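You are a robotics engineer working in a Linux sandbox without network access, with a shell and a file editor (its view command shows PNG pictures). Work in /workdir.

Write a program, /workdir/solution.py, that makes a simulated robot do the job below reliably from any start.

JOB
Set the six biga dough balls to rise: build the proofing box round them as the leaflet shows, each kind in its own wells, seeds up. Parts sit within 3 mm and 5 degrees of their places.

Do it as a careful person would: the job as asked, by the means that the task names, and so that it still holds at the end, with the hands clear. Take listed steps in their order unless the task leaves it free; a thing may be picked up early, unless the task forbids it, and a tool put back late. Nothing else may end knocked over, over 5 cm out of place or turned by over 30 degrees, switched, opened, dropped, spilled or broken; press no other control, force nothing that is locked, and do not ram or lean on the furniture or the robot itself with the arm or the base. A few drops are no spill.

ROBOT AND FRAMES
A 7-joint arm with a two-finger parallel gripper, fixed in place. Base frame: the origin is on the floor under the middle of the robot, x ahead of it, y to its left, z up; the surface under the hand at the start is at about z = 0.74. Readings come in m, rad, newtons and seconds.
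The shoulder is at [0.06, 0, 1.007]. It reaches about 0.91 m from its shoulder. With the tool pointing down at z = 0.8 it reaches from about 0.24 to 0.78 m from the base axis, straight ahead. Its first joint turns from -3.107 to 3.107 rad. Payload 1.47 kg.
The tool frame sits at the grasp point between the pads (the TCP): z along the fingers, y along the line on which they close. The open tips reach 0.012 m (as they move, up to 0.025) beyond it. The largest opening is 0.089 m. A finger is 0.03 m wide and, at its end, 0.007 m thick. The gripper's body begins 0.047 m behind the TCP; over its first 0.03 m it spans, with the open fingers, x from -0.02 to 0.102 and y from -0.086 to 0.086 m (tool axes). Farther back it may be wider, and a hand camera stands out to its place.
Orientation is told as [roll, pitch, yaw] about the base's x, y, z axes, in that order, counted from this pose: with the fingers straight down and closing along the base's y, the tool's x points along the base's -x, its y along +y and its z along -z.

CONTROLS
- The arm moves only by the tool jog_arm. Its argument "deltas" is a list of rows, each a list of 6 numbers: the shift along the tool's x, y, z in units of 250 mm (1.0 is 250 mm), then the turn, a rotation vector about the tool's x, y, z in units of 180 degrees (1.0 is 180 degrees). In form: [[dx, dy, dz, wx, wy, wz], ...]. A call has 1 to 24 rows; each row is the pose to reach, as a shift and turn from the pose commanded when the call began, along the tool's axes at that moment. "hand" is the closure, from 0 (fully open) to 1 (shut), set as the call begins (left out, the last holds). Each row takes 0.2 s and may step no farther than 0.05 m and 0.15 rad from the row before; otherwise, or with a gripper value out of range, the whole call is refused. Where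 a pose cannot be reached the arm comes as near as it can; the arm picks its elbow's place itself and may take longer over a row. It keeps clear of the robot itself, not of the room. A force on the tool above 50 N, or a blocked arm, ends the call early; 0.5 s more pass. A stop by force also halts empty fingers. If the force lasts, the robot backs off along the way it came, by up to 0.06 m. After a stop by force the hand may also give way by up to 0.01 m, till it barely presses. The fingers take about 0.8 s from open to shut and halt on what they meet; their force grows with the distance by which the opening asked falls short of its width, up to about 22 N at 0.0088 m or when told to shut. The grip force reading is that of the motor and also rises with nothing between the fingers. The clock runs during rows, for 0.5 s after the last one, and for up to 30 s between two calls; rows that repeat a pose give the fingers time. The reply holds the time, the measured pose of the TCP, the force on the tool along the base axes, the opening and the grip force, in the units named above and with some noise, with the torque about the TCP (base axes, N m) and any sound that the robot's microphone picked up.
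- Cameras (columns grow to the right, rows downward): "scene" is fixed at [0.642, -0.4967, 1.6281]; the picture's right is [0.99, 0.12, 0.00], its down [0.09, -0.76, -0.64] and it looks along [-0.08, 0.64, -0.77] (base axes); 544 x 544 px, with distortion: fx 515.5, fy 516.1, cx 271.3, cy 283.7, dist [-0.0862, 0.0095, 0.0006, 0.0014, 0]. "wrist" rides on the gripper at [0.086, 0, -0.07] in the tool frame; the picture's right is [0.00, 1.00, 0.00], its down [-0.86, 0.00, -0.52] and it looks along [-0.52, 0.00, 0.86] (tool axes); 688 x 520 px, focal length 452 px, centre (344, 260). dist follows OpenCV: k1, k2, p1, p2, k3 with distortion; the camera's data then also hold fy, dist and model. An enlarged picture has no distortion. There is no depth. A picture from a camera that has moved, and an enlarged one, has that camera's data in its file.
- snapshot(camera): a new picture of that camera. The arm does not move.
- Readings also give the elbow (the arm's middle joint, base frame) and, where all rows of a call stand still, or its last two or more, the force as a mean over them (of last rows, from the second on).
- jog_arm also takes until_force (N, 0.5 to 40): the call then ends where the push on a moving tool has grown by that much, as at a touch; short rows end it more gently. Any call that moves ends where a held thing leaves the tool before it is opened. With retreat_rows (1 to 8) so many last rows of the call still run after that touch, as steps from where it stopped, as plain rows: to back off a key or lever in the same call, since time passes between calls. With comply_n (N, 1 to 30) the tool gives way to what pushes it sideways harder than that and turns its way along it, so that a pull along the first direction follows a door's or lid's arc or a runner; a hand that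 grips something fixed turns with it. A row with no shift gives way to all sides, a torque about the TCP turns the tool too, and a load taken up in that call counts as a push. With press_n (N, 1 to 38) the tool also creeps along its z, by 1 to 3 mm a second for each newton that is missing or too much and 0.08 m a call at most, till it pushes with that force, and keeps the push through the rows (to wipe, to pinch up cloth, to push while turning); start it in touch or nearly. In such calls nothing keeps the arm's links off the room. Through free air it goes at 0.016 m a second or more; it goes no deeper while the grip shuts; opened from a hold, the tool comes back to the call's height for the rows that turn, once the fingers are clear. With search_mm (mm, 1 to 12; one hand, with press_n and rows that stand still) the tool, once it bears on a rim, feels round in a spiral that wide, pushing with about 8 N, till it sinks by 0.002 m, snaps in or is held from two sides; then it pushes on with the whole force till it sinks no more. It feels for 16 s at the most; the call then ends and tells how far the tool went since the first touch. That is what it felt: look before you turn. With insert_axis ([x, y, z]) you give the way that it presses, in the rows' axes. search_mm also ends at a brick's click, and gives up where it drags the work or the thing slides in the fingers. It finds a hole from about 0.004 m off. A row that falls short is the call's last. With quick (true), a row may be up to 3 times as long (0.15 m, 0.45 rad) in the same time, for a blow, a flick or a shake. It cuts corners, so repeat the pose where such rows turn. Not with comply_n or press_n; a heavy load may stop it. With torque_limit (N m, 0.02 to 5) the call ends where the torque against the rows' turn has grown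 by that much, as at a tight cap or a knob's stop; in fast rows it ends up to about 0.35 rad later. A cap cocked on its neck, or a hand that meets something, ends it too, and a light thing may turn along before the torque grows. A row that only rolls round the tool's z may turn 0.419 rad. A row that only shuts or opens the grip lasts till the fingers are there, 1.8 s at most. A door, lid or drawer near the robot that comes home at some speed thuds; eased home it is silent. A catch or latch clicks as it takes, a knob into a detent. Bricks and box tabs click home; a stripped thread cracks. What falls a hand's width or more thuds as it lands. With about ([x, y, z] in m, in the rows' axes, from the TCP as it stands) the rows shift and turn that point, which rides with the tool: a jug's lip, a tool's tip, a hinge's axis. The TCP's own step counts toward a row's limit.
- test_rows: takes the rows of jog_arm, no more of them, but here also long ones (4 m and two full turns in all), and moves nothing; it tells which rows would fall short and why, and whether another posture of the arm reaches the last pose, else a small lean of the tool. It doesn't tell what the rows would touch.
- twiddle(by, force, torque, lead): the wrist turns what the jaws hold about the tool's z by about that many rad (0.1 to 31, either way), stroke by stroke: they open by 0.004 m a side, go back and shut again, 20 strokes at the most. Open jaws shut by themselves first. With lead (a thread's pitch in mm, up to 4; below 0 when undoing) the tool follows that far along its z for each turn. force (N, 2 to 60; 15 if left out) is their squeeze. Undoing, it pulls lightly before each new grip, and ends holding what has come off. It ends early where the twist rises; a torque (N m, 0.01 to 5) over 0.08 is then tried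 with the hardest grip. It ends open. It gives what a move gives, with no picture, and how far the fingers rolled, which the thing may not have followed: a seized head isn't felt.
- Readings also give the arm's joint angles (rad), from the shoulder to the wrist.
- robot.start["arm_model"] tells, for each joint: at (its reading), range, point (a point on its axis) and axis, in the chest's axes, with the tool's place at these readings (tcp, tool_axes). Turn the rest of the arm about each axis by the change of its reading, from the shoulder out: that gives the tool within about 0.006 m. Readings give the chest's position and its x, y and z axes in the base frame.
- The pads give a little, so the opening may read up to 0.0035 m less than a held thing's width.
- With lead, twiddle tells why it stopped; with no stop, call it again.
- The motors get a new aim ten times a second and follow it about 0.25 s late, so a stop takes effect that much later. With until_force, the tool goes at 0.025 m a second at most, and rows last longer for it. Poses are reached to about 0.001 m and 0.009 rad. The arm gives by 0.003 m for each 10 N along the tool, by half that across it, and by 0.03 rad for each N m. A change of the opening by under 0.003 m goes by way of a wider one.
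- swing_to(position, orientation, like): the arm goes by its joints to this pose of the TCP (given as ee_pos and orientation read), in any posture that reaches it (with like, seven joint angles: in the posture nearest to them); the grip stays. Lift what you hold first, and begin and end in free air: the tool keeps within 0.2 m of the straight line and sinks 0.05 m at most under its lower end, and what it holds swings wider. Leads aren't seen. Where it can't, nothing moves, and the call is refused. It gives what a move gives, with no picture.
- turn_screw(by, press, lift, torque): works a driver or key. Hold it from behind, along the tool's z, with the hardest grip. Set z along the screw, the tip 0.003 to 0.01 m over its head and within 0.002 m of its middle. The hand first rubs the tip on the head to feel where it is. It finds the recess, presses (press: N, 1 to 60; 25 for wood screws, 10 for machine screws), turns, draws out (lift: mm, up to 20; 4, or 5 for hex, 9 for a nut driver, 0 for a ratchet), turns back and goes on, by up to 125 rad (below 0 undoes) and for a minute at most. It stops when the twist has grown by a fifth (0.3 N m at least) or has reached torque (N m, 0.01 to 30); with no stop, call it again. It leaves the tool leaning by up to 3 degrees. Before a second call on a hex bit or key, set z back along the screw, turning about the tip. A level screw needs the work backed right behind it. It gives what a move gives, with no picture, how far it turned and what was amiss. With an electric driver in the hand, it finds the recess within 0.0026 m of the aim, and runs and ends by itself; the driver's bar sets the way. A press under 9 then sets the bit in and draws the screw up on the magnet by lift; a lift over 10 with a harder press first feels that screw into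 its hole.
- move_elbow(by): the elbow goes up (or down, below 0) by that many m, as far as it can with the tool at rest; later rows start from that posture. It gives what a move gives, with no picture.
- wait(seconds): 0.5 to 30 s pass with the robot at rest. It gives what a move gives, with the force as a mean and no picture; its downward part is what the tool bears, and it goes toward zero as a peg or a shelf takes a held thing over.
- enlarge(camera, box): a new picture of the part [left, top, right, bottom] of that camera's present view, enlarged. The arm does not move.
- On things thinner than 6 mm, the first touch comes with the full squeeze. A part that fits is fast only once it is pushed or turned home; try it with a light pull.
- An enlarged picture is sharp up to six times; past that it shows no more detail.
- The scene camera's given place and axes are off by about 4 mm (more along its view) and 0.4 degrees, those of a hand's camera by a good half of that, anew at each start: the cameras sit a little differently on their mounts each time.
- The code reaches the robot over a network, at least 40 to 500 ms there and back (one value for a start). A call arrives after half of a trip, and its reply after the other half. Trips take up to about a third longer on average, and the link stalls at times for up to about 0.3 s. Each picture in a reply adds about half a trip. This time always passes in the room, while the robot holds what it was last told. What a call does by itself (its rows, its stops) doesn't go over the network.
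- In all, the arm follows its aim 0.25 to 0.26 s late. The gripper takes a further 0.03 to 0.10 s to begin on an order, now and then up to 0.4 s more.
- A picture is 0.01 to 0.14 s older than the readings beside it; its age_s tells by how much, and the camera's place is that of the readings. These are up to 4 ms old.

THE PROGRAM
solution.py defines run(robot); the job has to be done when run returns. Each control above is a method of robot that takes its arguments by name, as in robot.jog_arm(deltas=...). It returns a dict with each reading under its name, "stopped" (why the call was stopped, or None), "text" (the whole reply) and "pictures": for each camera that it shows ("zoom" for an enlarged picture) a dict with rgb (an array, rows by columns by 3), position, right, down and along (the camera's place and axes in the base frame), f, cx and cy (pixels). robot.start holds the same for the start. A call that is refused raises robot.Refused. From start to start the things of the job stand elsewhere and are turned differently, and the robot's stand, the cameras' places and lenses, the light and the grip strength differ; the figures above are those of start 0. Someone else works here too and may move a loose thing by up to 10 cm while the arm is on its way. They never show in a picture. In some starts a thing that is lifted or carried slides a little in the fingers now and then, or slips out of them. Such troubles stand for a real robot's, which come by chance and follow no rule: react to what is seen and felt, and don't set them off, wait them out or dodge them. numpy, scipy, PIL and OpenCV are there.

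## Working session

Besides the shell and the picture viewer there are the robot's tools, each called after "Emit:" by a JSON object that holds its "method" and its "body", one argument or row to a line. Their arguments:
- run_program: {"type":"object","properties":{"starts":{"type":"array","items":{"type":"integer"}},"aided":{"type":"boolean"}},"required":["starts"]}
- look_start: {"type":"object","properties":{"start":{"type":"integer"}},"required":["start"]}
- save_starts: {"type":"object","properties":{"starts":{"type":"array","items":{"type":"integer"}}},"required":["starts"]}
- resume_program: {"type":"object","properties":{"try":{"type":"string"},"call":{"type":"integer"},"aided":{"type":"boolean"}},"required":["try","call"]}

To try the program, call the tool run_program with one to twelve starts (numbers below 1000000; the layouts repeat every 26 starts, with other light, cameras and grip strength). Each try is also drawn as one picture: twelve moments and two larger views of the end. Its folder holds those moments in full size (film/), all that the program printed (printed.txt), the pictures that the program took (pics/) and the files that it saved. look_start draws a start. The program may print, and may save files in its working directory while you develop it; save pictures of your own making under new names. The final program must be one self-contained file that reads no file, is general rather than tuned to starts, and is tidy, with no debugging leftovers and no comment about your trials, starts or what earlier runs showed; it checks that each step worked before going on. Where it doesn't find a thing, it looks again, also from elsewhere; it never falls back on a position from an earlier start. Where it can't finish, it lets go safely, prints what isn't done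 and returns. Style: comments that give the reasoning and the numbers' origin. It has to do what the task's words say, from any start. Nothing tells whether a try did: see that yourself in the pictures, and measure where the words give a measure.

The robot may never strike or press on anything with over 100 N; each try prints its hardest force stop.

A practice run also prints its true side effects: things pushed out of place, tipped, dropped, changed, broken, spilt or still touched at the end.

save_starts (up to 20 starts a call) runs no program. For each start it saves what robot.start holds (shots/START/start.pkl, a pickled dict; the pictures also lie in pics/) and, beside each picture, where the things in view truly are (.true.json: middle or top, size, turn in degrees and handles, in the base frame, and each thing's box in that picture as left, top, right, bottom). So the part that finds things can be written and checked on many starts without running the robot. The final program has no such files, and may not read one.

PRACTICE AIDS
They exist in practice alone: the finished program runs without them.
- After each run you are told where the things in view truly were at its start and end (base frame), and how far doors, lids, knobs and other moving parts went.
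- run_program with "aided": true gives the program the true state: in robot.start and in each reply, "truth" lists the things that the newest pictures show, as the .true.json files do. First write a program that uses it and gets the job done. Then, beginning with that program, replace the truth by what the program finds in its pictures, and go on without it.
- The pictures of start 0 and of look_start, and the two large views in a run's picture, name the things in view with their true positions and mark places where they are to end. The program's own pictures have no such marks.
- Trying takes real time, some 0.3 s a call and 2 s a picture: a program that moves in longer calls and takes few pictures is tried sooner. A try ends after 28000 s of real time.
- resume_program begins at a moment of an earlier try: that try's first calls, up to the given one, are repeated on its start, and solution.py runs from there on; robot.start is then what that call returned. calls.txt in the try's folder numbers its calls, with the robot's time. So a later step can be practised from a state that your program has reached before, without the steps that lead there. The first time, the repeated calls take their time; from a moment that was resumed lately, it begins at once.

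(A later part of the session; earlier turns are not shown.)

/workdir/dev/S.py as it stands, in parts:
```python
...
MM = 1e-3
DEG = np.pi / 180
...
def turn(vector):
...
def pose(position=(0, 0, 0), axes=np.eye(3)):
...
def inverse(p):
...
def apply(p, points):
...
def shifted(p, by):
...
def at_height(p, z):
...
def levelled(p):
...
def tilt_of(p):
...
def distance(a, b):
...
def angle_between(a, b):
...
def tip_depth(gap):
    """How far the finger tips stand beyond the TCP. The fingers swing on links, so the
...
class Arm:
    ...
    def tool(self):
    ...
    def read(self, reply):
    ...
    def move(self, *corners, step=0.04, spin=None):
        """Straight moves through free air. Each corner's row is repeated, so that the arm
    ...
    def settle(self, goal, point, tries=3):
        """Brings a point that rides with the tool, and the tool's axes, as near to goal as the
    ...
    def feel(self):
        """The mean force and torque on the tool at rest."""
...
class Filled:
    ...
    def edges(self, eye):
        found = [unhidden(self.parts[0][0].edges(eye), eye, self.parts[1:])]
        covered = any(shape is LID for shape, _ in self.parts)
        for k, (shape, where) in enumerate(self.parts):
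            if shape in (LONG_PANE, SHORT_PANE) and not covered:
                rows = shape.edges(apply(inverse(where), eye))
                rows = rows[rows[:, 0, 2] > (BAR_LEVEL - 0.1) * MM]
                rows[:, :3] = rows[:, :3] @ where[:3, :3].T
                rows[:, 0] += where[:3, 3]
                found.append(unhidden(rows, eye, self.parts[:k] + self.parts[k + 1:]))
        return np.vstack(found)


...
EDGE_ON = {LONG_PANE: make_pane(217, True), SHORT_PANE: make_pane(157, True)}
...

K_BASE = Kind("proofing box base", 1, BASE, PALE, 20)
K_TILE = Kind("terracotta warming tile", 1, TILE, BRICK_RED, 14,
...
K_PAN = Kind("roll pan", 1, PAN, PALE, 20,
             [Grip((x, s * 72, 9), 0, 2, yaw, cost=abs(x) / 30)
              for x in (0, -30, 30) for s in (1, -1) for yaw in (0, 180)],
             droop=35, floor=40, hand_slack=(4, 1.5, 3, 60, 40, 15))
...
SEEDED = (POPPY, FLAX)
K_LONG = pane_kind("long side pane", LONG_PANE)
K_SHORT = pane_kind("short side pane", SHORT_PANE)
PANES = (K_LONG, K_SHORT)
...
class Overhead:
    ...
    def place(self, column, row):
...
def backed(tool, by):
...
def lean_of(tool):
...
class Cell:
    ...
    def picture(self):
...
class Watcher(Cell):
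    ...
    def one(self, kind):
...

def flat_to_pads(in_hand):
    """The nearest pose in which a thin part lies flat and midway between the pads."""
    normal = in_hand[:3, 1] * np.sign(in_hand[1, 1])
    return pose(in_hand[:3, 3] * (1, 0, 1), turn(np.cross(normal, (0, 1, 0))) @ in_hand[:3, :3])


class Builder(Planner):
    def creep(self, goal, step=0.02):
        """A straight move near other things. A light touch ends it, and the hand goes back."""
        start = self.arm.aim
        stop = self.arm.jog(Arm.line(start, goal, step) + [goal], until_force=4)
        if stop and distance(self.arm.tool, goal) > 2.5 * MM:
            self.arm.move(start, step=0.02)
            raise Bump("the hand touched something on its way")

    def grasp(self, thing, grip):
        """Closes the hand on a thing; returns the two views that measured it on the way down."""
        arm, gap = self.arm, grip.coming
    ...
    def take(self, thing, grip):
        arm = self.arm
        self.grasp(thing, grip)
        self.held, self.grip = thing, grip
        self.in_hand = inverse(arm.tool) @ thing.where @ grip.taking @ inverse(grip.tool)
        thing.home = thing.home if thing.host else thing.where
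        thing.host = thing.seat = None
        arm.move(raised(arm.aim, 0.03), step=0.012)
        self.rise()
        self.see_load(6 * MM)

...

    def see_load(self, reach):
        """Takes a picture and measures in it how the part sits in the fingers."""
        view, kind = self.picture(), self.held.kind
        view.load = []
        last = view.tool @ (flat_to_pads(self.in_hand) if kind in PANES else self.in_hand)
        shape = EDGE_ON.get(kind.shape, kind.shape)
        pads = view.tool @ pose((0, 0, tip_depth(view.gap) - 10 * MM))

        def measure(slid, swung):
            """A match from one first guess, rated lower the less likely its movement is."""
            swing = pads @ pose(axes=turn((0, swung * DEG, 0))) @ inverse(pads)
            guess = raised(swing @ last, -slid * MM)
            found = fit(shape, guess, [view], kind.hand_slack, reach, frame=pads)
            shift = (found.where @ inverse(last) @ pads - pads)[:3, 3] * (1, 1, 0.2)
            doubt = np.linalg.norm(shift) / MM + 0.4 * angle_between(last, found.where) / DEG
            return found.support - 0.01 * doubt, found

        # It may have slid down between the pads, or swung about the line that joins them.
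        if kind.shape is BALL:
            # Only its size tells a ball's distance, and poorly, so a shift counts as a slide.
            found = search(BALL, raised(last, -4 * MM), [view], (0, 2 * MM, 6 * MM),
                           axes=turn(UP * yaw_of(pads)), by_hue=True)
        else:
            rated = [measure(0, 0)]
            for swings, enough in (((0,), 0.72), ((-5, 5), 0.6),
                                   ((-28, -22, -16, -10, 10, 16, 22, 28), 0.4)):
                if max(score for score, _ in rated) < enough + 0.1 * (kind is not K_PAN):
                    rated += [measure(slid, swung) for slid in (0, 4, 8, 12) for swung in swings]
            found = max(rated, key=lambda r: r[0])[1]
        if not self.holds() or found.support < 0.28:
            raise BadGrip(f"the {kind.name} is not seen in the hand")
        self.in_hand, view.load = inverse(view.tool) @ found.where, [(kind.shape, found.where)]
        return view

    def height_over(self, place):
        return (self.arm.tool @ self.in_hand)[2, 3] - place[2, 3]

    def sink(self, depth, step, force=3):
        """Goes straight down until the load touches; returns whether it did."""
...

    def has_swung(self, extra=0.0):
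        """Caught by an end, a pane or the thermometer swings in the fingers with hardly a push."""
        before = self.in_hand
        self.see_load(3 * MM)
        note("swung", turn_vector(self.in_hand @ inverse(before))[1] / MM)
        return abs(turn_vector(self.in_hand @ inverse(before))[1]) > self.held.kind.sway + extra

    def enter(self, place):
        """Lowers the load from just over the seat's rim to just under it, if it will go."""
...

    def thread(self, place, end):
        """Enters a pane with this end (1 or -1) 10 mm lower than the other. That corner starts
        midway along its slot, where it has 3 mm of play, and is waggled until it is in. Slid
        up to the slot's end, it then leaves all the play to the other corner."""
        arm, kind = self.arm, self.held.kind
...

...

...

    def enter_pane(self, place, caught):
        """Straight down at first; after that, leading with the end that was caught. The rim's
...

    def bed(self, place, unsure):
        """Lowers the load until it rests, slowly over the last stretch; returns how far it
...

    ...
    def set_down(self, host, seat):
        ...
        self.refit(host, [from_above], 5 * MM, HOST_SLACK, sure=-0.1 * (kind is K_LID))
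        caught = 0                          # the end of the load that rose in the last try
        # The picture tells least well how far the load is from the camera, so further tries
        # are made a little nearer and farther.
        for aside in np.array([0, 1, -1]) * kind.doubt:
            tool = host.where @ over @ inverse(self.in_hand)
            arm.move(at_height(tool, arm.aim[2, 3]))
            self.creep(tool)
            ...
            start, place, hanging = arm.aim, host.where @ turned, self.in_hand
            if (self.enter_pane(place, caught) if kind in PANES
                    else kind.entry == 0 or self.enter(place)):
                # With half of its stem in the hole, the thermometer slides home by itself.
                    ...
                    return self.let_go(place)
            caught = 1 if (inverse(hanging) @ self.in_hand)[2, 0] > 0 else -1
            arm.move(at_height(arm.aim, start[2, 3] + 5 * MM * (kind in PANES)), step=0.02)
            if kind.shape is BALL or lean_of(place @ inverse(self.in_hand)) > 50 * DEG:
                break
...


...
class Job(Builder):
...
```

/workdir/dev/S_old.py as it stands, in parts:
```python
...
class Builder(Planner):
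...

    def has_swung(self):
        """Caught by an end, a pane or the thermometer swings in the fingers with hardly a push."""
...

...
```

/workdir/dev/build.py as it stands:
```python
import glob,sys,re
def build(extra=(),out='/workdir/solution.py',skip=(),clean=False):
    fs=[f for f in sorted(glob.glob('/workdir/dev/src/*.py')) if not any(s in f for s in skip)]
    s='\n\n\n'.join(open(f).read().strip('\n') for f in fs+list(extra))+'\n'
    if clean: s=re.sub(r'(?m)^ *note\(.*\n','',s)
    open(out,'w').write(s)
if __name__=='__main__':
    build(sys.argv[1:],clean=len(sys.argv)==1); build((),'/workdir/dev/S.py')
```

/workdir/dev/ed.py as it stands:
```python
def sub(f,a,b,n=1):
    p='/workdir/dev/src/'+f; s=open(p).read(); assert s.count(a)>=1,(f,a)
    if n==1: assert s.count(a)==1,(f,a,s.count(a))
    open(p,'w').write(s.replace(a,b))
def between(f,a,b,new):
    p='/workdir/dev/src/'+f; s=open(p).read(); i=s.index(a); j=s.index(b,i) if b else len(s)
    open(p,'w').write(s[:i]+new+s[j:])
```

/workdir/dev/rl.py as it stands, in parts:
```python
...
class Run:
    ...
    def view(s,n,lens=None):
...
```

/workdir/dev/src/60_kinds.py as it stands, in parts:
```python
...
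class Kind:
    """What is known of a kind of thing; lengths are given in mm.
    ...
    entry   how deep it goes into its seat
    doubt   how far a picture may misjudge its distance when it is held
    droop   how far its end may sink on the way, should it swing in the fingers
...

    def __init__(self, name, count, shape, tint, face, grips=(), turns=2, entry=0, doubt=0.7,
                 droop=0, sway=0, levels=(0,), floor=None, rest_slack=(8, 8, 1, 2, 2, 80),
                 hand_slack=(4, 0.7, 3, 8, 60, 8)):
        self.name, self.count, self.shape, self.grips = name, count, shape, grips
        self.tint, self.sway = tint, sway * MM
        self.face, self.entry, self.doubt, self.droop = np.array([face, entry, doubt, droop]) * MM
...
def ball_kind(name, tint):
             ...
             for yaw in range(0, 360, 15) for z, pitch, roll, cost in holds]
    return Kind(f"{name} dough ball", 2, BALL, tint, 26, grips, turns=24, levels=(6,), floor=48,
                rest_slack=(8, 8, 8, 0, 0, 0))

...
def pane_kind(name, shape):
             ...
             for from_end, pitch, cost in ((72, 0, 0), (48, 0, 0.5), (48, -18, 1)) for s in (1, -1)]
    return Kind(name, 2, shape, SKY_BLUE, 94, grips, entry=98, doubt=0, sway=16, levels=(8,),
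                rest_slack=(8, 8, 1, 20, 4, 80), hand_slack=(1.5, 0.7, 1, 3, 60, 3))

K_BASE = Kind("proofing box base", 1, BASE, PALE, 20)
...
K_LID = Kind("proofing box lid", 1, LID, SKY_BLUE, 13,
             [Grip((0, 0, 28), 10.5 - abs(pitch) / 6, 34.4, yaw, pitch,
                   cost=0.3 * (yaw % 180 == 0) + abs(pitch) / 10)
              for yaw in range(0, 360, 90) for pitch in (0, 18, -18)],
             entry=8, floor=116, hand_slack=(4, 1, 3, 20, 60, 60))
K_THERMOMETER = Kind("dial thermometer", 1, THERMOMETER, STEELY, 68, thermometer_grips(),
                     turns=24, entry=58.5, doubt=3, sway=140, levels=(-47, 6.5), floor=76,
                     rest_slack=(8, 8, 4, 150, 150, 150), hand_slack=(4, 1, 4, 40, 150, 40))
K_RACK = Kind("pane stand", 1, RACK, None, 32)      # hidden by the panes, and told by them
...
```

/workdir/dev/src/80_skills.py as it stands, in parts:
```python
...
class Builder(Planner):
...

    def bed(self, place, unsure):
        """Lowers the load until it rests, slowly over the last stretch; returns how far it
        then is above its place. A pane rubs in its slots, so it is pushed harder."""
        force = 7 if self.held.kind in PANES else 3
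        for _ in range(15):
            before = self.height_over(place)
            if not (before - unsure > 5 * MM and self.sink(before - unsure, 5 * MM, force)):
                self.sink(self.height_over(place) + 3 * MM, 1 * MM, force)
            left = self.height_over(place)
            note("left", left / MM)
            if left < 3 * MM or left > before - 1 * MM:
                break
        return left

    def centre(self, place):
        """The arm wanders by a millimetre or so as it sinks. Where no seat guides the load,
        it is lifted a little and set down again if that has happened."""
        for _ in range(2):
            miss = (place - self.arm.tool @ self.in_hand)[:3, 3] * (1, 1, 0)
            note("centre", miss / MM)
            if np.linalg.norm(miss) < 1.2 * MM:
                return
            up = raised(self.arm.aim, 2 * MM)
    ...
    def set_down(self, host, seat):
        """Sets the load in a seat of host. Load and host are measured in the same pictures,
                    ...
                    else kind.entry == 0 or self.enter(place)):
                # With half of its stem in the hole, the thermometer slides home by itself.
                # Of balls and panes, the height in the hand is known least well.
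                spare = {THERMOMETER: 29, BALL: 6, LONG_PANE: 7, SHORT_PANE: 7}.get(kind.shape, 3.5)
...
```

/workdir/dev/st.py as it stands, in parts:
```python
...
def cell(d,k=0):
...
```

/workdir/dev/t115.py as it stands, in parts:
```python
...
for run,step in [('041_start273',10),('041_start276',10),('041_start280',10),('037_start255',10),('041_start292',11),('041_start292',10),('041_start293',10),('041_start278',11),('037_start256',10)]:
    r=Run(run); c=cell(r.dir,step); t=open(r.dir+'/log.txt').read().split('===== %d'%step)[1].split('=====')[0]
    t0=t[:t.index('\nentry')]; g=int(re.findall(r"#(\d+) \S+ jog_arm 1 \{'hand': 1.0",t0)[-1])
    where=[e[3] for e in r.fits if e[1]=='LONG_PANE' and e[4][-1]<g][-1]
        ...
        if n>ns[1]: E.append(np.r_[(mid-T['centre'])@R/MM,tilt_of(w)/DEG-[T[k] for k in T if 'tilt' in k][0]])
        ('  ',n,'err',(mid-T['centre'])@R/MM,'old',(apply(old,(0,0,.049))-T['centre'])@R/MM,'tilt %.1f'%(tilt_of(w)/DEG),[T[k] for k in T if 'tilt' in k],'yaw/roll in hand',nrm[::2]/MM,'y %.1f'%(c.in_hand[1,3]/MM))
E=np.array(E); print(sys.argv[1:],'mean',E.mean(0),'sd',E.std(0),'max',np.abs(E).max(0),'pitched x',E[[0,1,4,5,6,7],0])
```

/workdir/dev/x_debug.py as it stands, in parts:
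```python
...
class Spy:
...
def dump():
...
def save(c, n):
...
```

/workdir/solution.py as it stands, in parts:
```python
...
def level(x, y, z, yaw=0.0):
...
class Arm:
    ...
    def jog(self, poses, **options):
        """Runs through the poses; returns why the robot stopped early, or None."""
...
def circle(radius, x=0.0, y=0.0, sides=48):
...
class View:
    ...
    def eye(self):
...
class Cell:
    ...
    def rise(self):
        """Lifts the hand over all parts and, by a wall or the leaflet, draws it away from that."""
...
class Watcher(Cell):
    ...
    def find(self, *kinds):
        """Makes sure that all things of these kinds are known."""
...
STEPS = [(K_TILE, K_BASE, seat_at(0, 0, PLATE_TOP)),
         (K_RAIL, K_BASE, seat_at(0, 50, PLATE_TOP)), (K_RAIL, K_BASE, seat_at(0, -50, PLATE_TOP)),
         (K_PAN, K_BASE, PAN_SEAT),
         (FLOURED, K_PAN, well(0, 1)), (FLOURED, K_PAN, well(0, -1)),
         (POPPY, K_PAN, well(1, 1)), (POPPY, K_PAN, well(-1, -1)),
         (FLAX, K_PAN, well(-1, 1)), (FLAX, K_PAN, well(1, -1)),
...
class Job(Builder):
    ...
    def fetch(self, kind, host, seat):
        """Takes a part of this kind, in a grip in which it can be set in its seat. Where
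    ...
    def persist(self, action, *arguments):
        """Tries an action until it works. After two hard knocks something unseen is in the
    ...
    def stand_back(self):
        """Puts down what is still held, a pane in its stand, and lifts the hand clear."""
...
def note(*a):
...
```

```bash
cd /workdir/dev; cat > /tmp/e1.py <<'EOF'
from ed import *
between('80_skills.py','    def thread(self','    def bed(','''    def enter_pane(self, place):
        """Each slot begins with a funnel, about 5 mm deep. It guides a pane sideways, but a
        corner that is too far out catches in it. Where that is felt, the pane is lifted a
        little and tried again away from that end, which push and torque tell."""
        arm, kind, free = self.arm, self.held.kind, self.arm.feel()
        for height in (kind.entry - 3 * MM, kind.entry - 9 * MM):
            for across in (0, 0, 1, -2, 2, None):
                self.sink(self.height_over(place) - height, 1 * MM, 5)
                if self.height_over(place) < height + 1.5 * MM:
                    break
                if across is None or self.has_swung():
                    return False
                force, torque = np.split(arm.feel() - free, 2)
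                torque += np.cross((arm.tool - arm.tool @ self.in_hand)[:3, 3], force)
                away = force @ place[:3, 0] + torque @ place[:3, 1] / kind.shape.box[1, 0]
                note("away", away, (kind.entry - self.height_over(place)) / MM)
                arm.move(shifted(arm.aim, place[:3, :3] @ (1.3 * np.sign(away), across, 2) * MM))
            if self.has_swung():
                return False
        return True

''')
sub('80_skills.py','def has_swung(self, extra=0.0):','def has_swung(self):')
sub('80_skills.py','self.held.kind.sway + extra','self.held.kind.sway')
sub('80_skills.py','''            if (self.enter_pane(place, caught) if kind in PANES
                    else kind.entry == 0 or self.enter(place)):''','''            note("pane try", away / MM)
            if kind.entry == 0 or (self.enter_pane if kind in PANES else self.enter)(place):''')
sub('80_skills.py','''            caught = 1 if (inverse(hanging) @ self.in_hand)[2, 0] > 0 else -1
            arm.move(at_height(arm.aim, start[2, 3] + 5 * MM * (kind in PANES)), step=0.02)
''','''            arm.move(at_height(arm.aim, start[2, 3] + 5 * MM), step=0.02)
            if kind in PANES:               # the end that has risen is the one that was caught
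                away -= 1.5 * MM * np.sign((inverse(hanging) @ self.in_hand)[2, 0])
''')
sub('80_skills.py','''        caught = 0                          # the end of the load that rose in the last try
''','''        away = 0.0                          # how far a pane is shifted along its length
''')
sub('80_skills.py','''            tool = host.where @ over @ inverse(self.in_hand)
            arm.settle(''','''            tool = host.where @ over @ pose((away, 0, 0)) @ inverse(self.in_hand)
            arm.settle(''')
EOF
PYTHONPATH=. python3 /tmp/e1.py; cd ..; python3 dev/build.py; cp solution.py dev/S.py
cat > dev/t116.py <<'EOF'
import sys,re,time,collections,textwrap
sys.path.insert(0,'dev')
from rl import *
from st import cell
import S; S.note=lambda *a:None
np.set_printoptions(precision=1)
src=open('dev/S.py').read()
f=textwrap.dedent(src[src.index('    def see_load'):src.index('    def height_over')])
if len(sys.argv)>2: f=f.replace('((-5, 5), 0.6)','((-5, -2.5, 2.5, 5), 0.6)').replace('enough + 0.1 * (kind is not K_PAN)','enough + 0.1 * (kind is not K_PAN) + 0.1 * (kind in PANES)')
exec(f,S.__dict__); Job.see_load=S.see_load
for run,N in [('042_start273',12),('042_start274',5),('042_start279',5),('042_start292',5)]:
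    r=Run(run); c=cell(r.dir,10); t=open(r.dir+'/log.txt').read()
    t0=t[:t.index('=====')]; g=int(re.findall(r"#(\d+) \S+ jog_arm 1 \{'hand': 1.0",t0)[-1])
    where=[e[3] for e in r.fits if e[1]=='LONG_PANE' and e[4][-1]<g][-1]
    ns=[e[1] for e in r.V if e[1]>g][:N]; pre=[e for e in r.V if e[1]<g][-1][2]
    grip=min(K_LONG.grips,key=lambda q:distance(backed(where@q.taking,.04),pre)+angle_between(where@q.taking,pre))
    c.held=c.one(K_LONG); c.in_hand=inverse(grip.tool); c.holds=lambda:True
    print(run,'pitch',round(lean_of(grip.tool)/DEG),grip.tool[:3,3]/MM)
    for k,n in enumerate(ns):
        v=r.view(n); c.picture=lambda:v; c.see_load((6 if k<2 else float(sys.argv[1]))*MM); w=v.tool@c.in_hand; mid=apply(w,(0,0,.049))
        T=min([q for q in v.truth if q['name']=='long side pane'],key=lambda q:np.linalg.norm(q['centre']-mid))
        R=levelled(v.tool)[:3,:3]
        B=[q for q in v.truth if q['name']=='proofing box base']; b=[e[3] for e in r.fits if e[1]=='BASE' and e[4][-1]<=n][-1]
        print('  ',n,'err',(mid-T['centre'])@R/MM,'tilt %.1f'%(tilt_of(w)/DEG),[T[k] for k in T if 'tilt' in k],'base',((b[:3,3]-B[0]['centre'])@R/MM)[:2] if B else '')
EOF
python3 dev/t116.py 3; python3 dev/t116.py 6 fine | head -13
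```

```text
Traceback (most recent call last):
  File "/workdir/dev/t116.py", line 12, in <module>
    r=Run(run); c=cell(r.dir,10); t=open(r.dir+'/log.txt').read()
                  ~~~~^^^^^^^^^^
  File "/workdir/dev/st.py", line 16, in cell
    st=[e[1] for e in pickle.load(open(d+'/log.pkl','rb')) if e[0]=='state'][k]
       ~~~~~~~~~~~~~~~~~~~~~~~~~~~~~~~~~~~~~~~~~~~~~~~~~~~~~~~~~~~~~~~~~~~~~^^^
IndexError: list index out of range
Traceback (most recent call last):
  File "/workdir/dev/t116.py", line 12, in <module>
    r=Run(run); c=cell(r.dir,10); t=open(r.dir+'/log.txt').read()
                  ~~~~^^^^^^^^^^
  File "/workdir/dev/st.py", line 16, in cell
    st=[e[1] for e in pickle.load(open(d+'/log.pkl','rb')) if e[0]=='state'][k]
       ~~~~~~~~~~~~~~~~~~~~~~~~~~~~~~~~~~~~~~~~~~~~~~~~~~~~~~~~~~~~~~~~~~~~~^^^
IndexError: list index out of range
```

```bash
cd /workdir; sed -i 's/cell(r.dir,10)/cell(r.dir,0)/' dev/t116.py; python3 dev/t116.py 3; python3 dev/t116.py 6 fine | head -13;  python3 dev/t116.py 3 fine | head -13
```

```text
042_start273 pitch 18 [62.6 -0.  98.5]
   38 err [ 0.1 -0.7  0.7] tilt 7.9 [8] base [-0.1  1. ]
   42 err [ 0.9 -1.3  0.5] tilt 0.6 [0] base [ 0.2 -0.3]
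   45 err [ 1.2 -1.4 -0.5] tilt 0.3 [0] base [ 0.  -0.4]
   63 err [ 1.6 -1.7 -1.1] tilt 0.2 [0] base [ 0.7 -0.4]
   75 err [ 4.8 -1.2  2.2] tilt 4.9 [3] base [ 1.7 -0.4]
   79 err [ 2.7 -1.9 -4.2] tilt 4.3 [5] base [ 2.  -0.2]
   86 err [ 2.6 -1.9 -4. ] tilt 4.7 [5] base [ 2.  -0.2]
   89 err [ 3. -1. -5.] tilt 2.5 [3] base [ 2.  -0.2]
   93 err [ 2.2 -1.4 -4.9] tilt 2.0 [2] base [-0.  -1.1]
   96 err [ 2.6 -1.  -4.9] tilt 1.5 [2] base [ 0.2 -1.1]
   102 err [ 3.2 -1.9 -4.5] tilt 1.5 [2] base [ 0.2 -1.1]
   104 err [ 3.2 -2.  -5.1] tilt 1.6 [2] base [ 0.2 -1.1]
042_start274 pitch 0 [-36.5   0.   98.9]
   42 err [-0.2  0.7 -0.9] tilt 1.3 [1] base [-0.2 -0.6]
   45 err [-0.1  1.7 -2. ] tilt 0.2 [0] base [-0.3  0.4]
   48 err [ 0.4  1.7 -3.9] tilt 0.3 [0] base [-0.4  0.3]
   53 err [-0.1  1.2 -4.2] tilt 0.4 [0] base [-0.4  0.3]
   55 err [ 0.7  1.6 -4.6] tilt 0.4 [0] base [-0.4  0.3]
042_start279 pitch 0 [-36.5   0.   98.9]
   46 err [-0.7 -0.7  0.1] tilt 5.0 [5] base [-0.4  0.4]
   48 err [-0.3 -1.5 -0.8] tilt 0.2 [0] base [-0.2  0.1]
   51 err [ 0.2 -1.2 -2.3] tilt 0.1 [0] base [-0.5  0.2]
   62 err [ 0.5 -1.5 -2.7] tilt 0.1 [0] base [-0.5  0.2]
   64 err [ 0.6 -1.2 -2.7] tilt 0.5 [0] base [-0.5  0.2]
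042_start292 pitch 0 [-36.5   0.   98.9]
   40 err [ 2.4 -0.4 -0.7] tilt 4.6 [5] base [1.2 0.6]
   42 err [ 2.3 -0.6 -0.3] tilt 0.1 [0] base [0.7 0.7]
   45 err [ 3.1 -0.8 -1.4] tilt 0.1 [0] base [0.6 0.7]
   49 err [ 2.5 -0.9 -2.4] tilt 0.1 [0] base [0.6 0.7]
   51 err [ 2.9 -0.8 -2.8] tilt 0.2 [0] base [0.6 0.7]
042_start273 pitch 18 [62.6 -0.  98.5]
   38 err [ 0.1 -0.7  0.7] tilt 7.9 [8] base [-0.1  1. ]
   42 err [ 1.9 -1.3 -2.2] tilt 1.5 [0] base [ 0.2 -0.3]
   45 err [ 3.2 -1.5 -5.8] tilt 2.2 [0] base [ 0.  -0.4]
   63 err [ 3.5 -1.8 -6.1] tilt 2.1 [0] base [ 0.7 -0.4]
   75 err [ 6.8 -1.2 -2.4] tilt 7.1 [3] base [ 1.7 -0.4]
   79 err [  4.8  -2.  -11.8] tilt 1.4 [5] base [ 2.  -0.2]
   86 err [  4.8  -1.7 -13.4] tilt 0.2 [5] base [ 2.  -0.2]
   89 err [  5.5  -1.3 -13.8] tilt 2.4 [3] base [ 2.  -0.2]
   93 err [  4.7  -1.  -13.4] tilt 2.5 [2] base [-0.  -1.1]
   96 err [  4.9  -1.  -13. ] tilt 3.2 [2] base [ 0.2 -1.1]
   102 err [  5.3  -1.9 -12. ] tilt 3.5 [2] base [ 0.2 -1.1]
   104 err [  5.   -2.  -12.2] tilt 3.5 [2] base [ 0.2 -1.1]
042_start273 pitch 18 [62.6 -0.  98.5]
   38 err [ 0.1 -0.7  0.7] tilt 7.9 [8] base [-0.1  1. ]
   42 err [ 1.9 -1.3 -2.2] tilt 1.5 [0] base [ 0.2 -0.3]
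   45 err [ 2.3 -1.4 -3.2] tilt 1.1 [0] base [ 0.  -0.4]
   63 err [ 2.6 -1.8 -3.7] tilt 0.8 [0] base [ 0.7 -0.4]
   75 err [ 5.6 -1.1  0.1] tilt 6.7 [3] base [ 1.7 -0.4]
   79 err [ 3.3 -1.8 -6.4] tilt 2.8 [5] base [ 2.  -0.2]
   86 err [ 3.1 -1.9 -6. ] tilt 3.4 [5] base [ 2.  -0.2]
   89 err [ 3.6 -1.  -7. ] tilt 1.4 [3] base [ 2.  -0.2]
   93 err [ 2.8 -1.4 -6.8] tilt 0.9 [2] base [-0.  -1.1]
   96 err [ 3.1 -1.  -6.6] tilt 0.4 [2] base [ 0.2 -1.1]
   102 err [ 3.6 -1.9 -6.1] tilt 0.4 [2] base [ 0.2 -1.1]
   104 err [ 3.6 -2.  -6.8] tilt 0.3 [2] base [ 0.2 -1.1]
```

```bash
cd /workdir/dev; cat > /tmp/e1.py <<'EOF'
from ed import *
between('80_skills.py','def flat_to_pads(in_hand):','class Builder','''def pinched(in_hand, pivot, spot):
    """The nearest pose in which a thin part lies flat between the pads, with this spot of its
    middle plane at the pivot."""
    normal = in_hand[:3, 1] * np.sign(in_hand[1, 1])
    axes = turn(np.cross(normal, (0, 1, 0))) @ in_hand[:3, :3]
    return pose(pivot - axes @ (spot * (1, 0, 1)), axes)


def pads_pivot(gap):
    """The point of the tool about which a held part swings."""
    return np.array([0, 0, tip_depth(gap) - 10 * MM])


''')
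sub('80_skills.py','''        last = view.tool @ (flat_to_pads(self.in_hand) if kind in PANES else self.in_hand)
        shape = EDGE_ON.get(kind.shape, kind.shape)
        pads = view.tool @ pose((0, 0, tip_depth(view.gap) - 10 * MM))
''','''        shape, pivot = EDGE_ON.get(kind.shape, kind.shape), pads_pivot(view.gap)
        pads, last = view.tool @ pose(pivot), view.tool @ self.in_hand
        if kind in PANES:
            # Edge on, its distance hardly shows and would drift from picture to picture.
            last = view.tool @ pinched(self.in_hand, pivot, self.held_by)
''')
sub('80_skills.py','''        self.in_hand, view.load = inverse(view.tool) @ found.where, [(kind.shape, found.where)]
''','''        self.in_hand, view.load = inverse(view.tool) @ found.where, [(kind.shape, found.where)]
        spot = apply(inverse(self.in_hand), pivot)
        if np.linalg.norm(spot - self.held_by) > 3 * MM:
            self.held_by = spot
''')
sub('80_skills.py','''        thing.home = thing.home if thing.host else thing.where
''','''        self.held_by = apply(inverse(self.in_hand), pads_pivot(arm.gap))
        thing.home = thing.home if thing.host else thing.where
''')
sub('80_skills.py','''class Builder(Planner):
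''','''class Builder(Planner):
    held_by = None                          # the spot of the load that is between the pads

''')
EOF
PYTHONPATH=. python3 /tmp/e1.py; cd ..; python3 dev/build.py; cp solution.py dev/S.py
cat > dev/t117.py <<'EOF'
import sys,re,time,collections,textwrap,glob
sys.path.insert(0,'dev')
from rl import *
from st import cell
import S; S.note=lambda *a:None
np.set_printoptions(precision=1,linewidth=200)
E=collections.defaultdict(list)
for d in sorted(glob.glob('runs/04[12]_*')):
  run=d[5:]; r=Run(run); T_=open(r.dir+'/log.txt').read()
  for step in ((10,11,12) if '041' in run else (0,)):
    if step and '===== %d '%step not in T_: continue
    K,nm,NM=(K_SHORT,'short side pane','SHORT_PANE') if step==12 else (K_LONG,'long side pane','LONG_PANE')
    c=cell(r.dir,step); t=T_.split('===== %d'%step)[1].split('=====')[0] if step else T_
    if '\nentry' not in t: continue
    t0=t[:t.index('\nentry')]; g=int(re.findall(r"#(\d+) \S+ jog_arm 1 \{'hand': 1.0",t0)[-1])
    where=[e[3] for e in r.fits if e[1]==NM and e[4][-1]<g][-1]
    ns=[e[1] for e in r.V if e[1]>g][:12 if run=='042_start273' else 3]; pre=[e for e in r.V if e[1]<g][-1][2]
    grip=min(K.grips,key=lambda q:distance(backed(where@q.taking,.04),pre)+angle_between(where@q.taking,pre))
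    vs=[r.view(n) for n in ns]
    for sl in ((1.5,.7,1,3,60,3),(1.5,.05,1,1,60,1),(0.7,.2,0.7,3,60,3)):
      K.hand_slack=np.array(sl)*MM
      c.held=c.one(K); c.in_hand=inverse(grip.tool); c.holds=lambda:True; c.held_by=apply(grip.tool,S.pads_pivot(.005))
      for k,(n,v) in enumerate(zip(ns,vs)):
        c.picture=lambda:v; c.see_load((6 if k<2 else 3)*MM); w=v.tool@c.in_hand; mid=apply(w,(0,0,.049))
        T=min([q for q in v.truth if q['name']==nm],key=lambda q:np.linalg.norm(q['centre']-mid))
        R=levelled(v.tool)[:3,:3]
        B=[q for q in v.truth if q['name']=='proofing box base']; b=[e[3] for e in r.fits if e[1]=='BASE' and e[4][-1]<=n][-1]
        if k==2 and B: E[sl].append((mid-T['centre'])@R/MM-((b[:3,3]-B[0]['centre'])@R/MM)*(1,1,0))
        if k>2 and sl[1]==.05: print(n,(mid-T['centre'])@R/MM,'tilt %.1f'%(tilt_of(w)/DEG),[T[k] for k in T if 'tilt' in k])
for sl,e in E.items():
    e=np.array(e); print(sl,len(e),'mean',e.mean(0),'sd',e.std(0),'max',np.abs(e).max(0)); print(e[:,0]); print(e[:,1])
EOF
time timeout 170 python3 dev/t117.py
```

```text
Traceback (most recent call last):
  File "/workdir/dev/t117.py", line 24, in <module>
    c.picture=lambda:v; c.see_load((6 if k<2 else 3)*MM); w=v.tool@c.in_hand; mid=apply(w,(0,0,.049))
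                        ~~~~~~~~~~^^^^^^^^^^^^^^^^^^^^^^
  File "/workdir/dev/S.py", line 1970, in see_load
    raise BadGrip(f"the {kind.name} is not seen in the hand")
S.BadGrip: the long side pane is not seen in the hand

real	0m4.568s
user	0m4.613s
sys	0m0.124s
```

```bash
cd /workdir; python3 - <<'EOF'
s=open('dev/t117.py').read()
s=s.replace("c.picture=lambda:v; c.see_load((6 if k<2 else 3)*MM); w=","c.picture=lambda:v\n        try: c.see_load((6 if k<2 else 3)*MM)\n        except S.BadGrip: print('bad',run,step,n,sl,ns); break\n        w=")
open('dev/t117.py','w').write(s)
EOF
time timeout 170 python3 dev/t117.py
```

```text
bad 041_start273 10 375 (1.5, 0.05, 1, 1, 60, 1) [368, 372, 375]
bad 042_start273 0 42 (1.5, 0.05, 1, 1, 60, 1) [38, 42, 45, 63, 75, 79, 86, 89, 93, 96, 102, 104]
bad 042_start274 0 48 (1.5, 0.05, 1, 1, 60, 1) [42, 45, 48]
bad 042_start279 0 48 (1.5, 0.05, 1, 1, 60, 1) [46, 48, 51]
bad 042_start292 0 42 (1.5, 0.05, 1, 1, 60, 1) [40, 42, 45]
(1.5, 0.7, 1, 3, 60, 3) 34 mean [ 0.2 -0.2 -0.3] sd [0.7 0.9 0.9] max [2.4 2.6 2.4]
[ 0.2  0.2  0.3 -0.1 -0.3 -0.3 -0.9  0.5  0.8  1.2  0.3 -0.1 -0.9  1.   0.5  0.5  0.4  0.1 -0.2  1.2 -0.6  0.3 -0.2 -0.2 -0.7 -0.5 -0.8 -0.8 -0.2  0.5  0.6  0.5  0.6  2.4]
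[ 0.2 -0.6 -0.8 -0.6 -0.1 -0.4  0.4 -0.1  0.5  0.1 -0.5  0.9 -0.2  0.5  0.2  0.5 -0.6 -0.7 -0.3 -0.7 -0.5 -0.5  0.2 -0.3 -0.2 -0.5 -2.6  1.3  2.1 -0.6 -1.   1.4 -1.4 -1.5]
(1.5, 0.05, 1, 1, 60, 1) 29 mean [ 0.5 -0.2 -5. ] sd [1.1 0.8 6.6] max [ 3.1  2.3 20.4]
[ 0.2  1.2  0.3 -0.4  0.3  0.4  1.1  1.5  2.6 -1.5  0.  -1.2  1.3  0.8  1.1  0.4  0.1  3.1  1.6  2.2  0.4 -0.3  0.  -0.8 -0.5 -0.8  1.2  0.9  0.5]
[ 0.3 -0.1 -0.7 -0.1 -0.6  0.1  0.4  0.5 -0.5 -0.5  0.6  0.2  0.9 -0.2  0.5 -0.7 -0.8 -0.9 -1.  -0.3 -0.9  0.4 -0.7  0.1 -0.6 -2.3  0.7  1.7 -0.6]
(0.7, 0.2, 0.7, 3, 60, 3) 34 mean [ 0.2 -0.2 -0.2] sd [0.7 0.7 1.3] max [2.3 2.4 4.5]
[ 0.2  0.2  0.3 -0.2 -0.4 -0.3 -1.   0.4  0.8  1.3  0.3 -0.1 -0.9  1.1  0.5  0.4  0.5  0.1 -0.2  1.3 -0.7  0.3 -0.3 -0.2 -0.7 -0.5 -0.7 -0.8 -0.2  0.3  1.2  0.9  0.3  2.3]
[ 0.2 -0.3 -0.8 -0.1 -0.1 -0.6  0.2  0.2  0.5 -0.3 -0.5  0.7  0.   0.8 -0.1  0.5 -0.6 -0.7 -0.5 -1.  -0.2 -0.7  0.3 -0.6 -0.  -0.5 -2.4  0.9  1.8 -0.6 -0.2  0.  -0.6 -0.9]
real	0m29.869s
user	0m29.623s
sys	0m0.352s
```

```bash
cd /workdir; sed -i "s/for sl in .*/for sl in ((1.5,.7,1,3,60,3),):/; s/and sl\[1\]==.05//; s/04\[12\]_\*/042_start273/" dev/t117.py; python3 dev/t117.py; grep -E "^true_up|^slide|shove" runs/041_start27[25678]/log.txt | cut -c6-120 | head -50; for s in 272 280; do sed -n '/^===== 15/,/^===== 16/p' runs/041_start$s/log.txt | grep -E "^entry|^swung|^left|TROUBLE" | cut -c1-100 | tr '\n' ';'; echo; done
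```

```text
63 [ 0.9 -1.7  0.4] tilt 0.7 [0]
75 [ 4.  -1.2  3.7] tilt 5.4 [3]
79 [ 1.3 -2.   0.2] tilt 4.1 [5]
86 [ 1.1 -2.   0.5] tilt 4.6 [5]
89 [ 1.3 -0.8 -0.3] tilt 2.4 [3]
93 [ 0.5 -1.4 -0.4] tilt 2.2 [2]
96 [ 0.8 -1.  -0.3] tilt 1.4 [2]
102 [ 1.3 -1.9  0.3] tilt 1.3 [2]
104 [ 1.3 -1.8 -0.2] tilt 1.4 [2]
(1.5, 0.7, 1, 3, 60, 3) 1 mean [ 0.6 -1.   0.6] sd [0. 0. 0.] max [0.6 1.  0.6]
[0.6]
[-1.]
041_start272/log.txt:true_up [-1.35,-0.93,0.] 0.4031
041_start272/log.txt:slide False [403.24,299.25,779.24] -42.38
041_start272/log.txt:slide False [402.7,298.15,779.24] -42.43
041_start272/log.txt:slide False [403.75,298.57,779.24] -42.76
041_start272/log.txt:slide False [406.07,299.,779.24] -42.88
041_start272/log.txt:slide False [406.1,299.03,779.24] -42.89
041_start272/log.txt:slide False [405.38,299.02,779.24] -42.83
041_start272/log.txt:true_up [0.33,-0.31,0.] 0.145
041_start272/log.txt:true_up [-0.76,1.47,0.81] 0.02869
041_start272/log.txt:slide False [404.35,298.12,850.05] 137
041_start272/log.txt:slide False [403.74,298.58,850.05] 136.6
041_start272/log.txt:slide False [403.88,298.55,850.05] 136.5
041_start272/log.txt:slide False [404.7,298.73,850.05] 136.9
041_start272/log.txt:slide False [404.71,298.8,850.05] 136.9
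041_start272/log.txt:slide False [404.37,300.37,850.05] 136.9
041_start272/log.txt:true_up [-0.15,-0.27,0.81] 0.08325
041_start272/log.txt:===== 17 shove after call 678
041_start272/log.txt:slide False [404.62,300.18,850.05] 137
041_start272/log.txt:slide False [404.24,300.73,850.05] 137
041_start272/log.txt:slide False [405.59,299.89,850.05] 136.9
041_start272/log.txt:slide False [406.08,299.75,850.05] 136.7
041_start272/log.txt:slide False [406.29,299.87,850.05] 136.9
041_start272/log.txt:slide False [406.73,299.59,850.05] 136.9
041_start272/log.txt:true_up [-0.99,-1.2,0.81] -0.09881
041_start275/log.txt:true_up [-0.23,0.36,0.] 0.1191
041_start275/log.txt:true_up [1.48,1.35,0.4] -0.009463
041_start275/log.txt:slide False [465.92,-43.35,850.48] 83.24
041_start275/log.txt:slide False [465.79,-43.96,850.48] 83.17
041_start275/log.txt:slide False [466.26,-44.74,850.48] 83.11
041_start275/log.txt:slide False [466.86,-45.24,850.48] 83.08
041_start275/log.txt:true_up [0.17,0.17,0.4] -0.007712
041_start275/log.txt:===== 17 shove after call 561
041_start275/log.txt:slide False [467.06,-45.02,850.48] 83.01
041_start275/log.txt:slide False [467.16,-44.48,850.48] 83.05
041_start275/log.txt:slide False [468.3,-46.15,850.48] 83.05
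041_start275/log.txt:slide False [468.41,-46.61,850.48] 83.01
041_start275/log.txt:slide False [468.53,-45.94,850.48] 82.75
041_start275/log.txt:slide False [468.87,-46.28,850.48] 82.96
041_start275/log.txt:true_up [-1.9,-1.68,0.4] 0.007494
041_start275/log.txt:slide False [469.15,-47.23,850.48] 83.05
041_start275/log.txt:slide False [469.08,-46.79,850.48] 82.93
041_start275/log.txt:slide False [468.57,-45.87,850.48] 83.04
041_start275/log.txt:slide False [468.11,-44.63,850.48] 82.88
041_start275/log.txt:slide False [468.11,-44.74,850.48] 82.94
041_start275/log.txt:true_up [0.16,-0.61,0.4] -0.0142
041_start276/log.txt:true_up [1.49,0.59,0.] -0.3399
041_start276/log.txt:slide False [445.89,292.86,779.97] -44.34
041_start276/log.txt:slide False [446.95,294.08,779.97] -44.52
041_start276/log.txt:slide False [444.49,293.45,779.97] -44.06
041_start276/log.txt:true_up [0.23,-0.26,0.] 0.1159
entry False [0.1,0.9,1.8,0.05,0.02,0.01] -0.04872 -1.813;entry False [1.4,0.9,1.9,0.08,0.04,-0.01] -0.0838 -2.769;entry False [1.6,0.2,0.8,0.02,0.03,0.07] -0.03562 -2.335;swung 2.198;left 34.1;left 34.24;entry False [-0.4,0.3,0.4,0.,0.02,-0.01] -0.01465 -2.537;swung 1.196;left 55.72;entry False [-0.1,0.,0.3,0.02,0.06,-0.01] -0.05757 -2.356;swung 3.566;left 32.75;left 32.35;TROUBLE the dial thermometer does not go in;entry False [-0.3,0.,0.3,0.04,0.05,0.02] -0.06294 -2.52;swung -0.03313;left 33.32;left 33.12;TROUBLE the dial thermometer does not go in;entry False [1.,-0.6,1.6,0.,-0.07,-0.01] 0.06995 -2.887;entry False [0.8,-1.3,0.7,0.,-0.04,0.02] 0.03998 -3.28;swung -51.16;left 7.182;left 2.682;
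TROUBLE the dial thermometer had to be laid down first;entry False [0.5,0.1,0.7,-0.04,0.02,-0.05] 0.0377 -2.8;swung -1.254;left 40.58;left 38.48;left 38.38;TROUBLE the dial thermometer does not go in;entry False [0.2,-0.5,-0.1,-0.11,-0.01,-0.03] 0.1086 -3.157;entry False [0.2,1.2,0.5,0.03,0.03,0.04] -0.03704 -3.051;swung -12.2;left 6.68;left 2.987;
```

```bash
cd /workdir/dev; cat > /tmp/e1.py <<'EOF'
from ed import *
between('80_skills.py','    def bed(self','    def centre(','''    def bed(self, place, unsure):
        """Lowers the load until it rests, slowly over the last stretch; returns whether it got
        to its place. A pane rubs in its slots, so it is pushed harder. Where a part that goes
        in deep binds on the way, it is stirred round a little."""
        arm, kind = self.arm, self.held.kind
        force, stirs = 7 if kind in PANES else 3, [2.2, 1.2] * (kind.entry > 0.05)
        for _ in range(15):
            before = self.height_over(place)
            if not (before - unsure > 5 * MM and self.sink(before - unsure, 5 * MM, force)):
                self.sink(self.height_over(place) + 3 * MM, 1 * MM, force)
            left = self.height_over(place)
            note("left", left / MM)
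            stuck = left > before - 1 * MM
            if stuck and stirs and left > kind.spare:
                ring = np.r_[circle(stirs.pop() * MM, sides=8), [(0, 0)]]
                note("stir")
                arm.jog([shifted(arm.aim, (x, y, -1 * MM)) for x, y in ring])
            elif stuck or left < 3 * MM:
                break
        return left < kind.spare

''')
between('80_skills.py','''                # With half of its stem in the hole''','''            arm.move(at_height(arm.aim, start''','''                if self.bed(place, unsure):
                    if kind.entry == 0 or kind is K_LID:
                        self.centre(place)
                    thing.host, thing.seat = host, seat
                    return self.let_go(place)
''')
sub('60_kinds.py','''    doubt   how far''','''    spare   how far over its seat it may seem to come to rest, as it is held
    doubt   how far''')
sub('60_kinds.py','''turns=2, entry=0, doubt=0.7,
                 droop=0, sway=0, levels=(0,), floor=None, rest_slack=(8, 8, 1, 2, 2, 80),
                 hand_slack=(4, 0.7, 3, 8, 60, 8)):''','''turns=2, entry=0, spare=3.5,
                 doubt=0.7, droop=0, sway=0, levels=(0,), floor=None,
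                 rest_slack=(8, 8, 1, 2, 2, 80), hand_slack=(4, 0.7, 3, 8, 60, 8)):''')
sub('60_kinds.py','self.tint, self.sway = tint, sway * MM','self.tint, self.spare, self.sway = tint, spare * MM, sway * MM')
sub('60_kinds.py','''turns=24, levels=(6,), floor=48,
                rest_slack''','''turns=24, spare=6, levels=(6,),
                floor=48, rest_slack''')
sub('60_kinds.py','''entry=98, doubt=0, sway=16, levels=(8,),
                rest_slack=(8, 8, 1, 20, 4, 80), hand''','''entry=98, spare=7, doubt=0, sway=16,
                levels=(8,), rest_slack=(8, 8, 1, 20, 4, 80), hand''')
sub('60_kinds.py','''K_THERMOMETER = Kind(''','''# With half of its stem in the hole, the thermometer slides home by itself.
K_THERMOMETER = Kind(''')
sub('60_kinds.py','''turns=24, entry=58.5, doubt=3, sway=140, levels=(-47, 6.5), floor=76,
                     rest_slack=(8, 8, 4, 150, 150, 150), hand_slack=(4, 1, 4, 40, 150, 40))''','''turns=24, entry=58.5, spare=29, doubt=3, sway=140, levels=(-47, 6.5),
                     floor=76, rest_slack=(8, 8, 4, 150, 150, 150),
                     hand_slack=(4, 1, 4, 40, 150, 40))''')
EOF
PYTHONPATH=. python3 /tmp/e1.py
cat > x_pane.py <<'EOF'


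class Seated(Exception): pass
def run(robot):
    robot = Spy(robot)
    try: job(robot)
    except Exception: print(traceback.format_exc()[-500:])
    dump()
def job(robot):
    c = Job(robot); c.persist(c.get_ready); robot.limit = 330
    let_go, settle = c.let_go, c.arm.settle
    B = [np.eye(4)]
    def seated(place): raise Seated()
    c.arm.settle = lambda goal, point, tries=3: settle(B[0] @ goal, point, tries)
    save(c, 10)
    kind, hk, seat = STEPS[10]; host = c.one(hk)
    c.persist(lambda: (c.find(K_BASE, kind), c.fetch(kind, host, seat)))
    biases = [(3, 0, 0), (-3, 0.5, 0)]
    only = abs(host.where[1, 3] - 0.076) < 0.004
    if only: biases = [(0, 0, 0)] + biases + [(0, -1.5, 8)]
    for k, b in enumerate(biases):
        f = host.where @ seat; B[0] = f @ level(b[0] * MM, b[1] * MM, 0, b[2] * MM) @ inverse(f)
        note('=====', 10, 'trial', k, b)
        c.let_go = seated if k < len(biases) - 1 else let_go
        try:
            c.set_down(host, seat); note('RESULT ok')
        except Seated: note('RESULT ok'); c.rise()
        except Trouble as t:
            note('RESULT', t); B[0] = np.eye(4)
            try: c.set_down(host, seat); note('RESULT ok2')
            except Seated: note('RESULT ok2'); c.rise()
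    B[0] = np.eye(4)
    for n in (14, 15) * (not only):
        note('=====', n, 'a b c'); save(c, n); c.step(*STEPS[n])
    note('wall', time.time() - T0)
    c.stand_back()
EOF
cd ..; python3 dev/build.py; awk 'length>100' solution.py; python3 -m pyflakes solution.py 2>&1 | head; grep -n "^def circle" -A4 solution.py; python3 dev/build.py dev/x_debug.py dev/x_pane.py; python3 -c "import solution"
```

```text
python3.13: No module named pyflakes
382:def circle(radius, x=0.0, y=0.0, sides=48):
383-    angles = np.arange(sides) * 2 * np.pi / sides
384-    return np.c_[x + radius * np.cos(angles), y + radius * np.sin(angles)]
385-
386-
```

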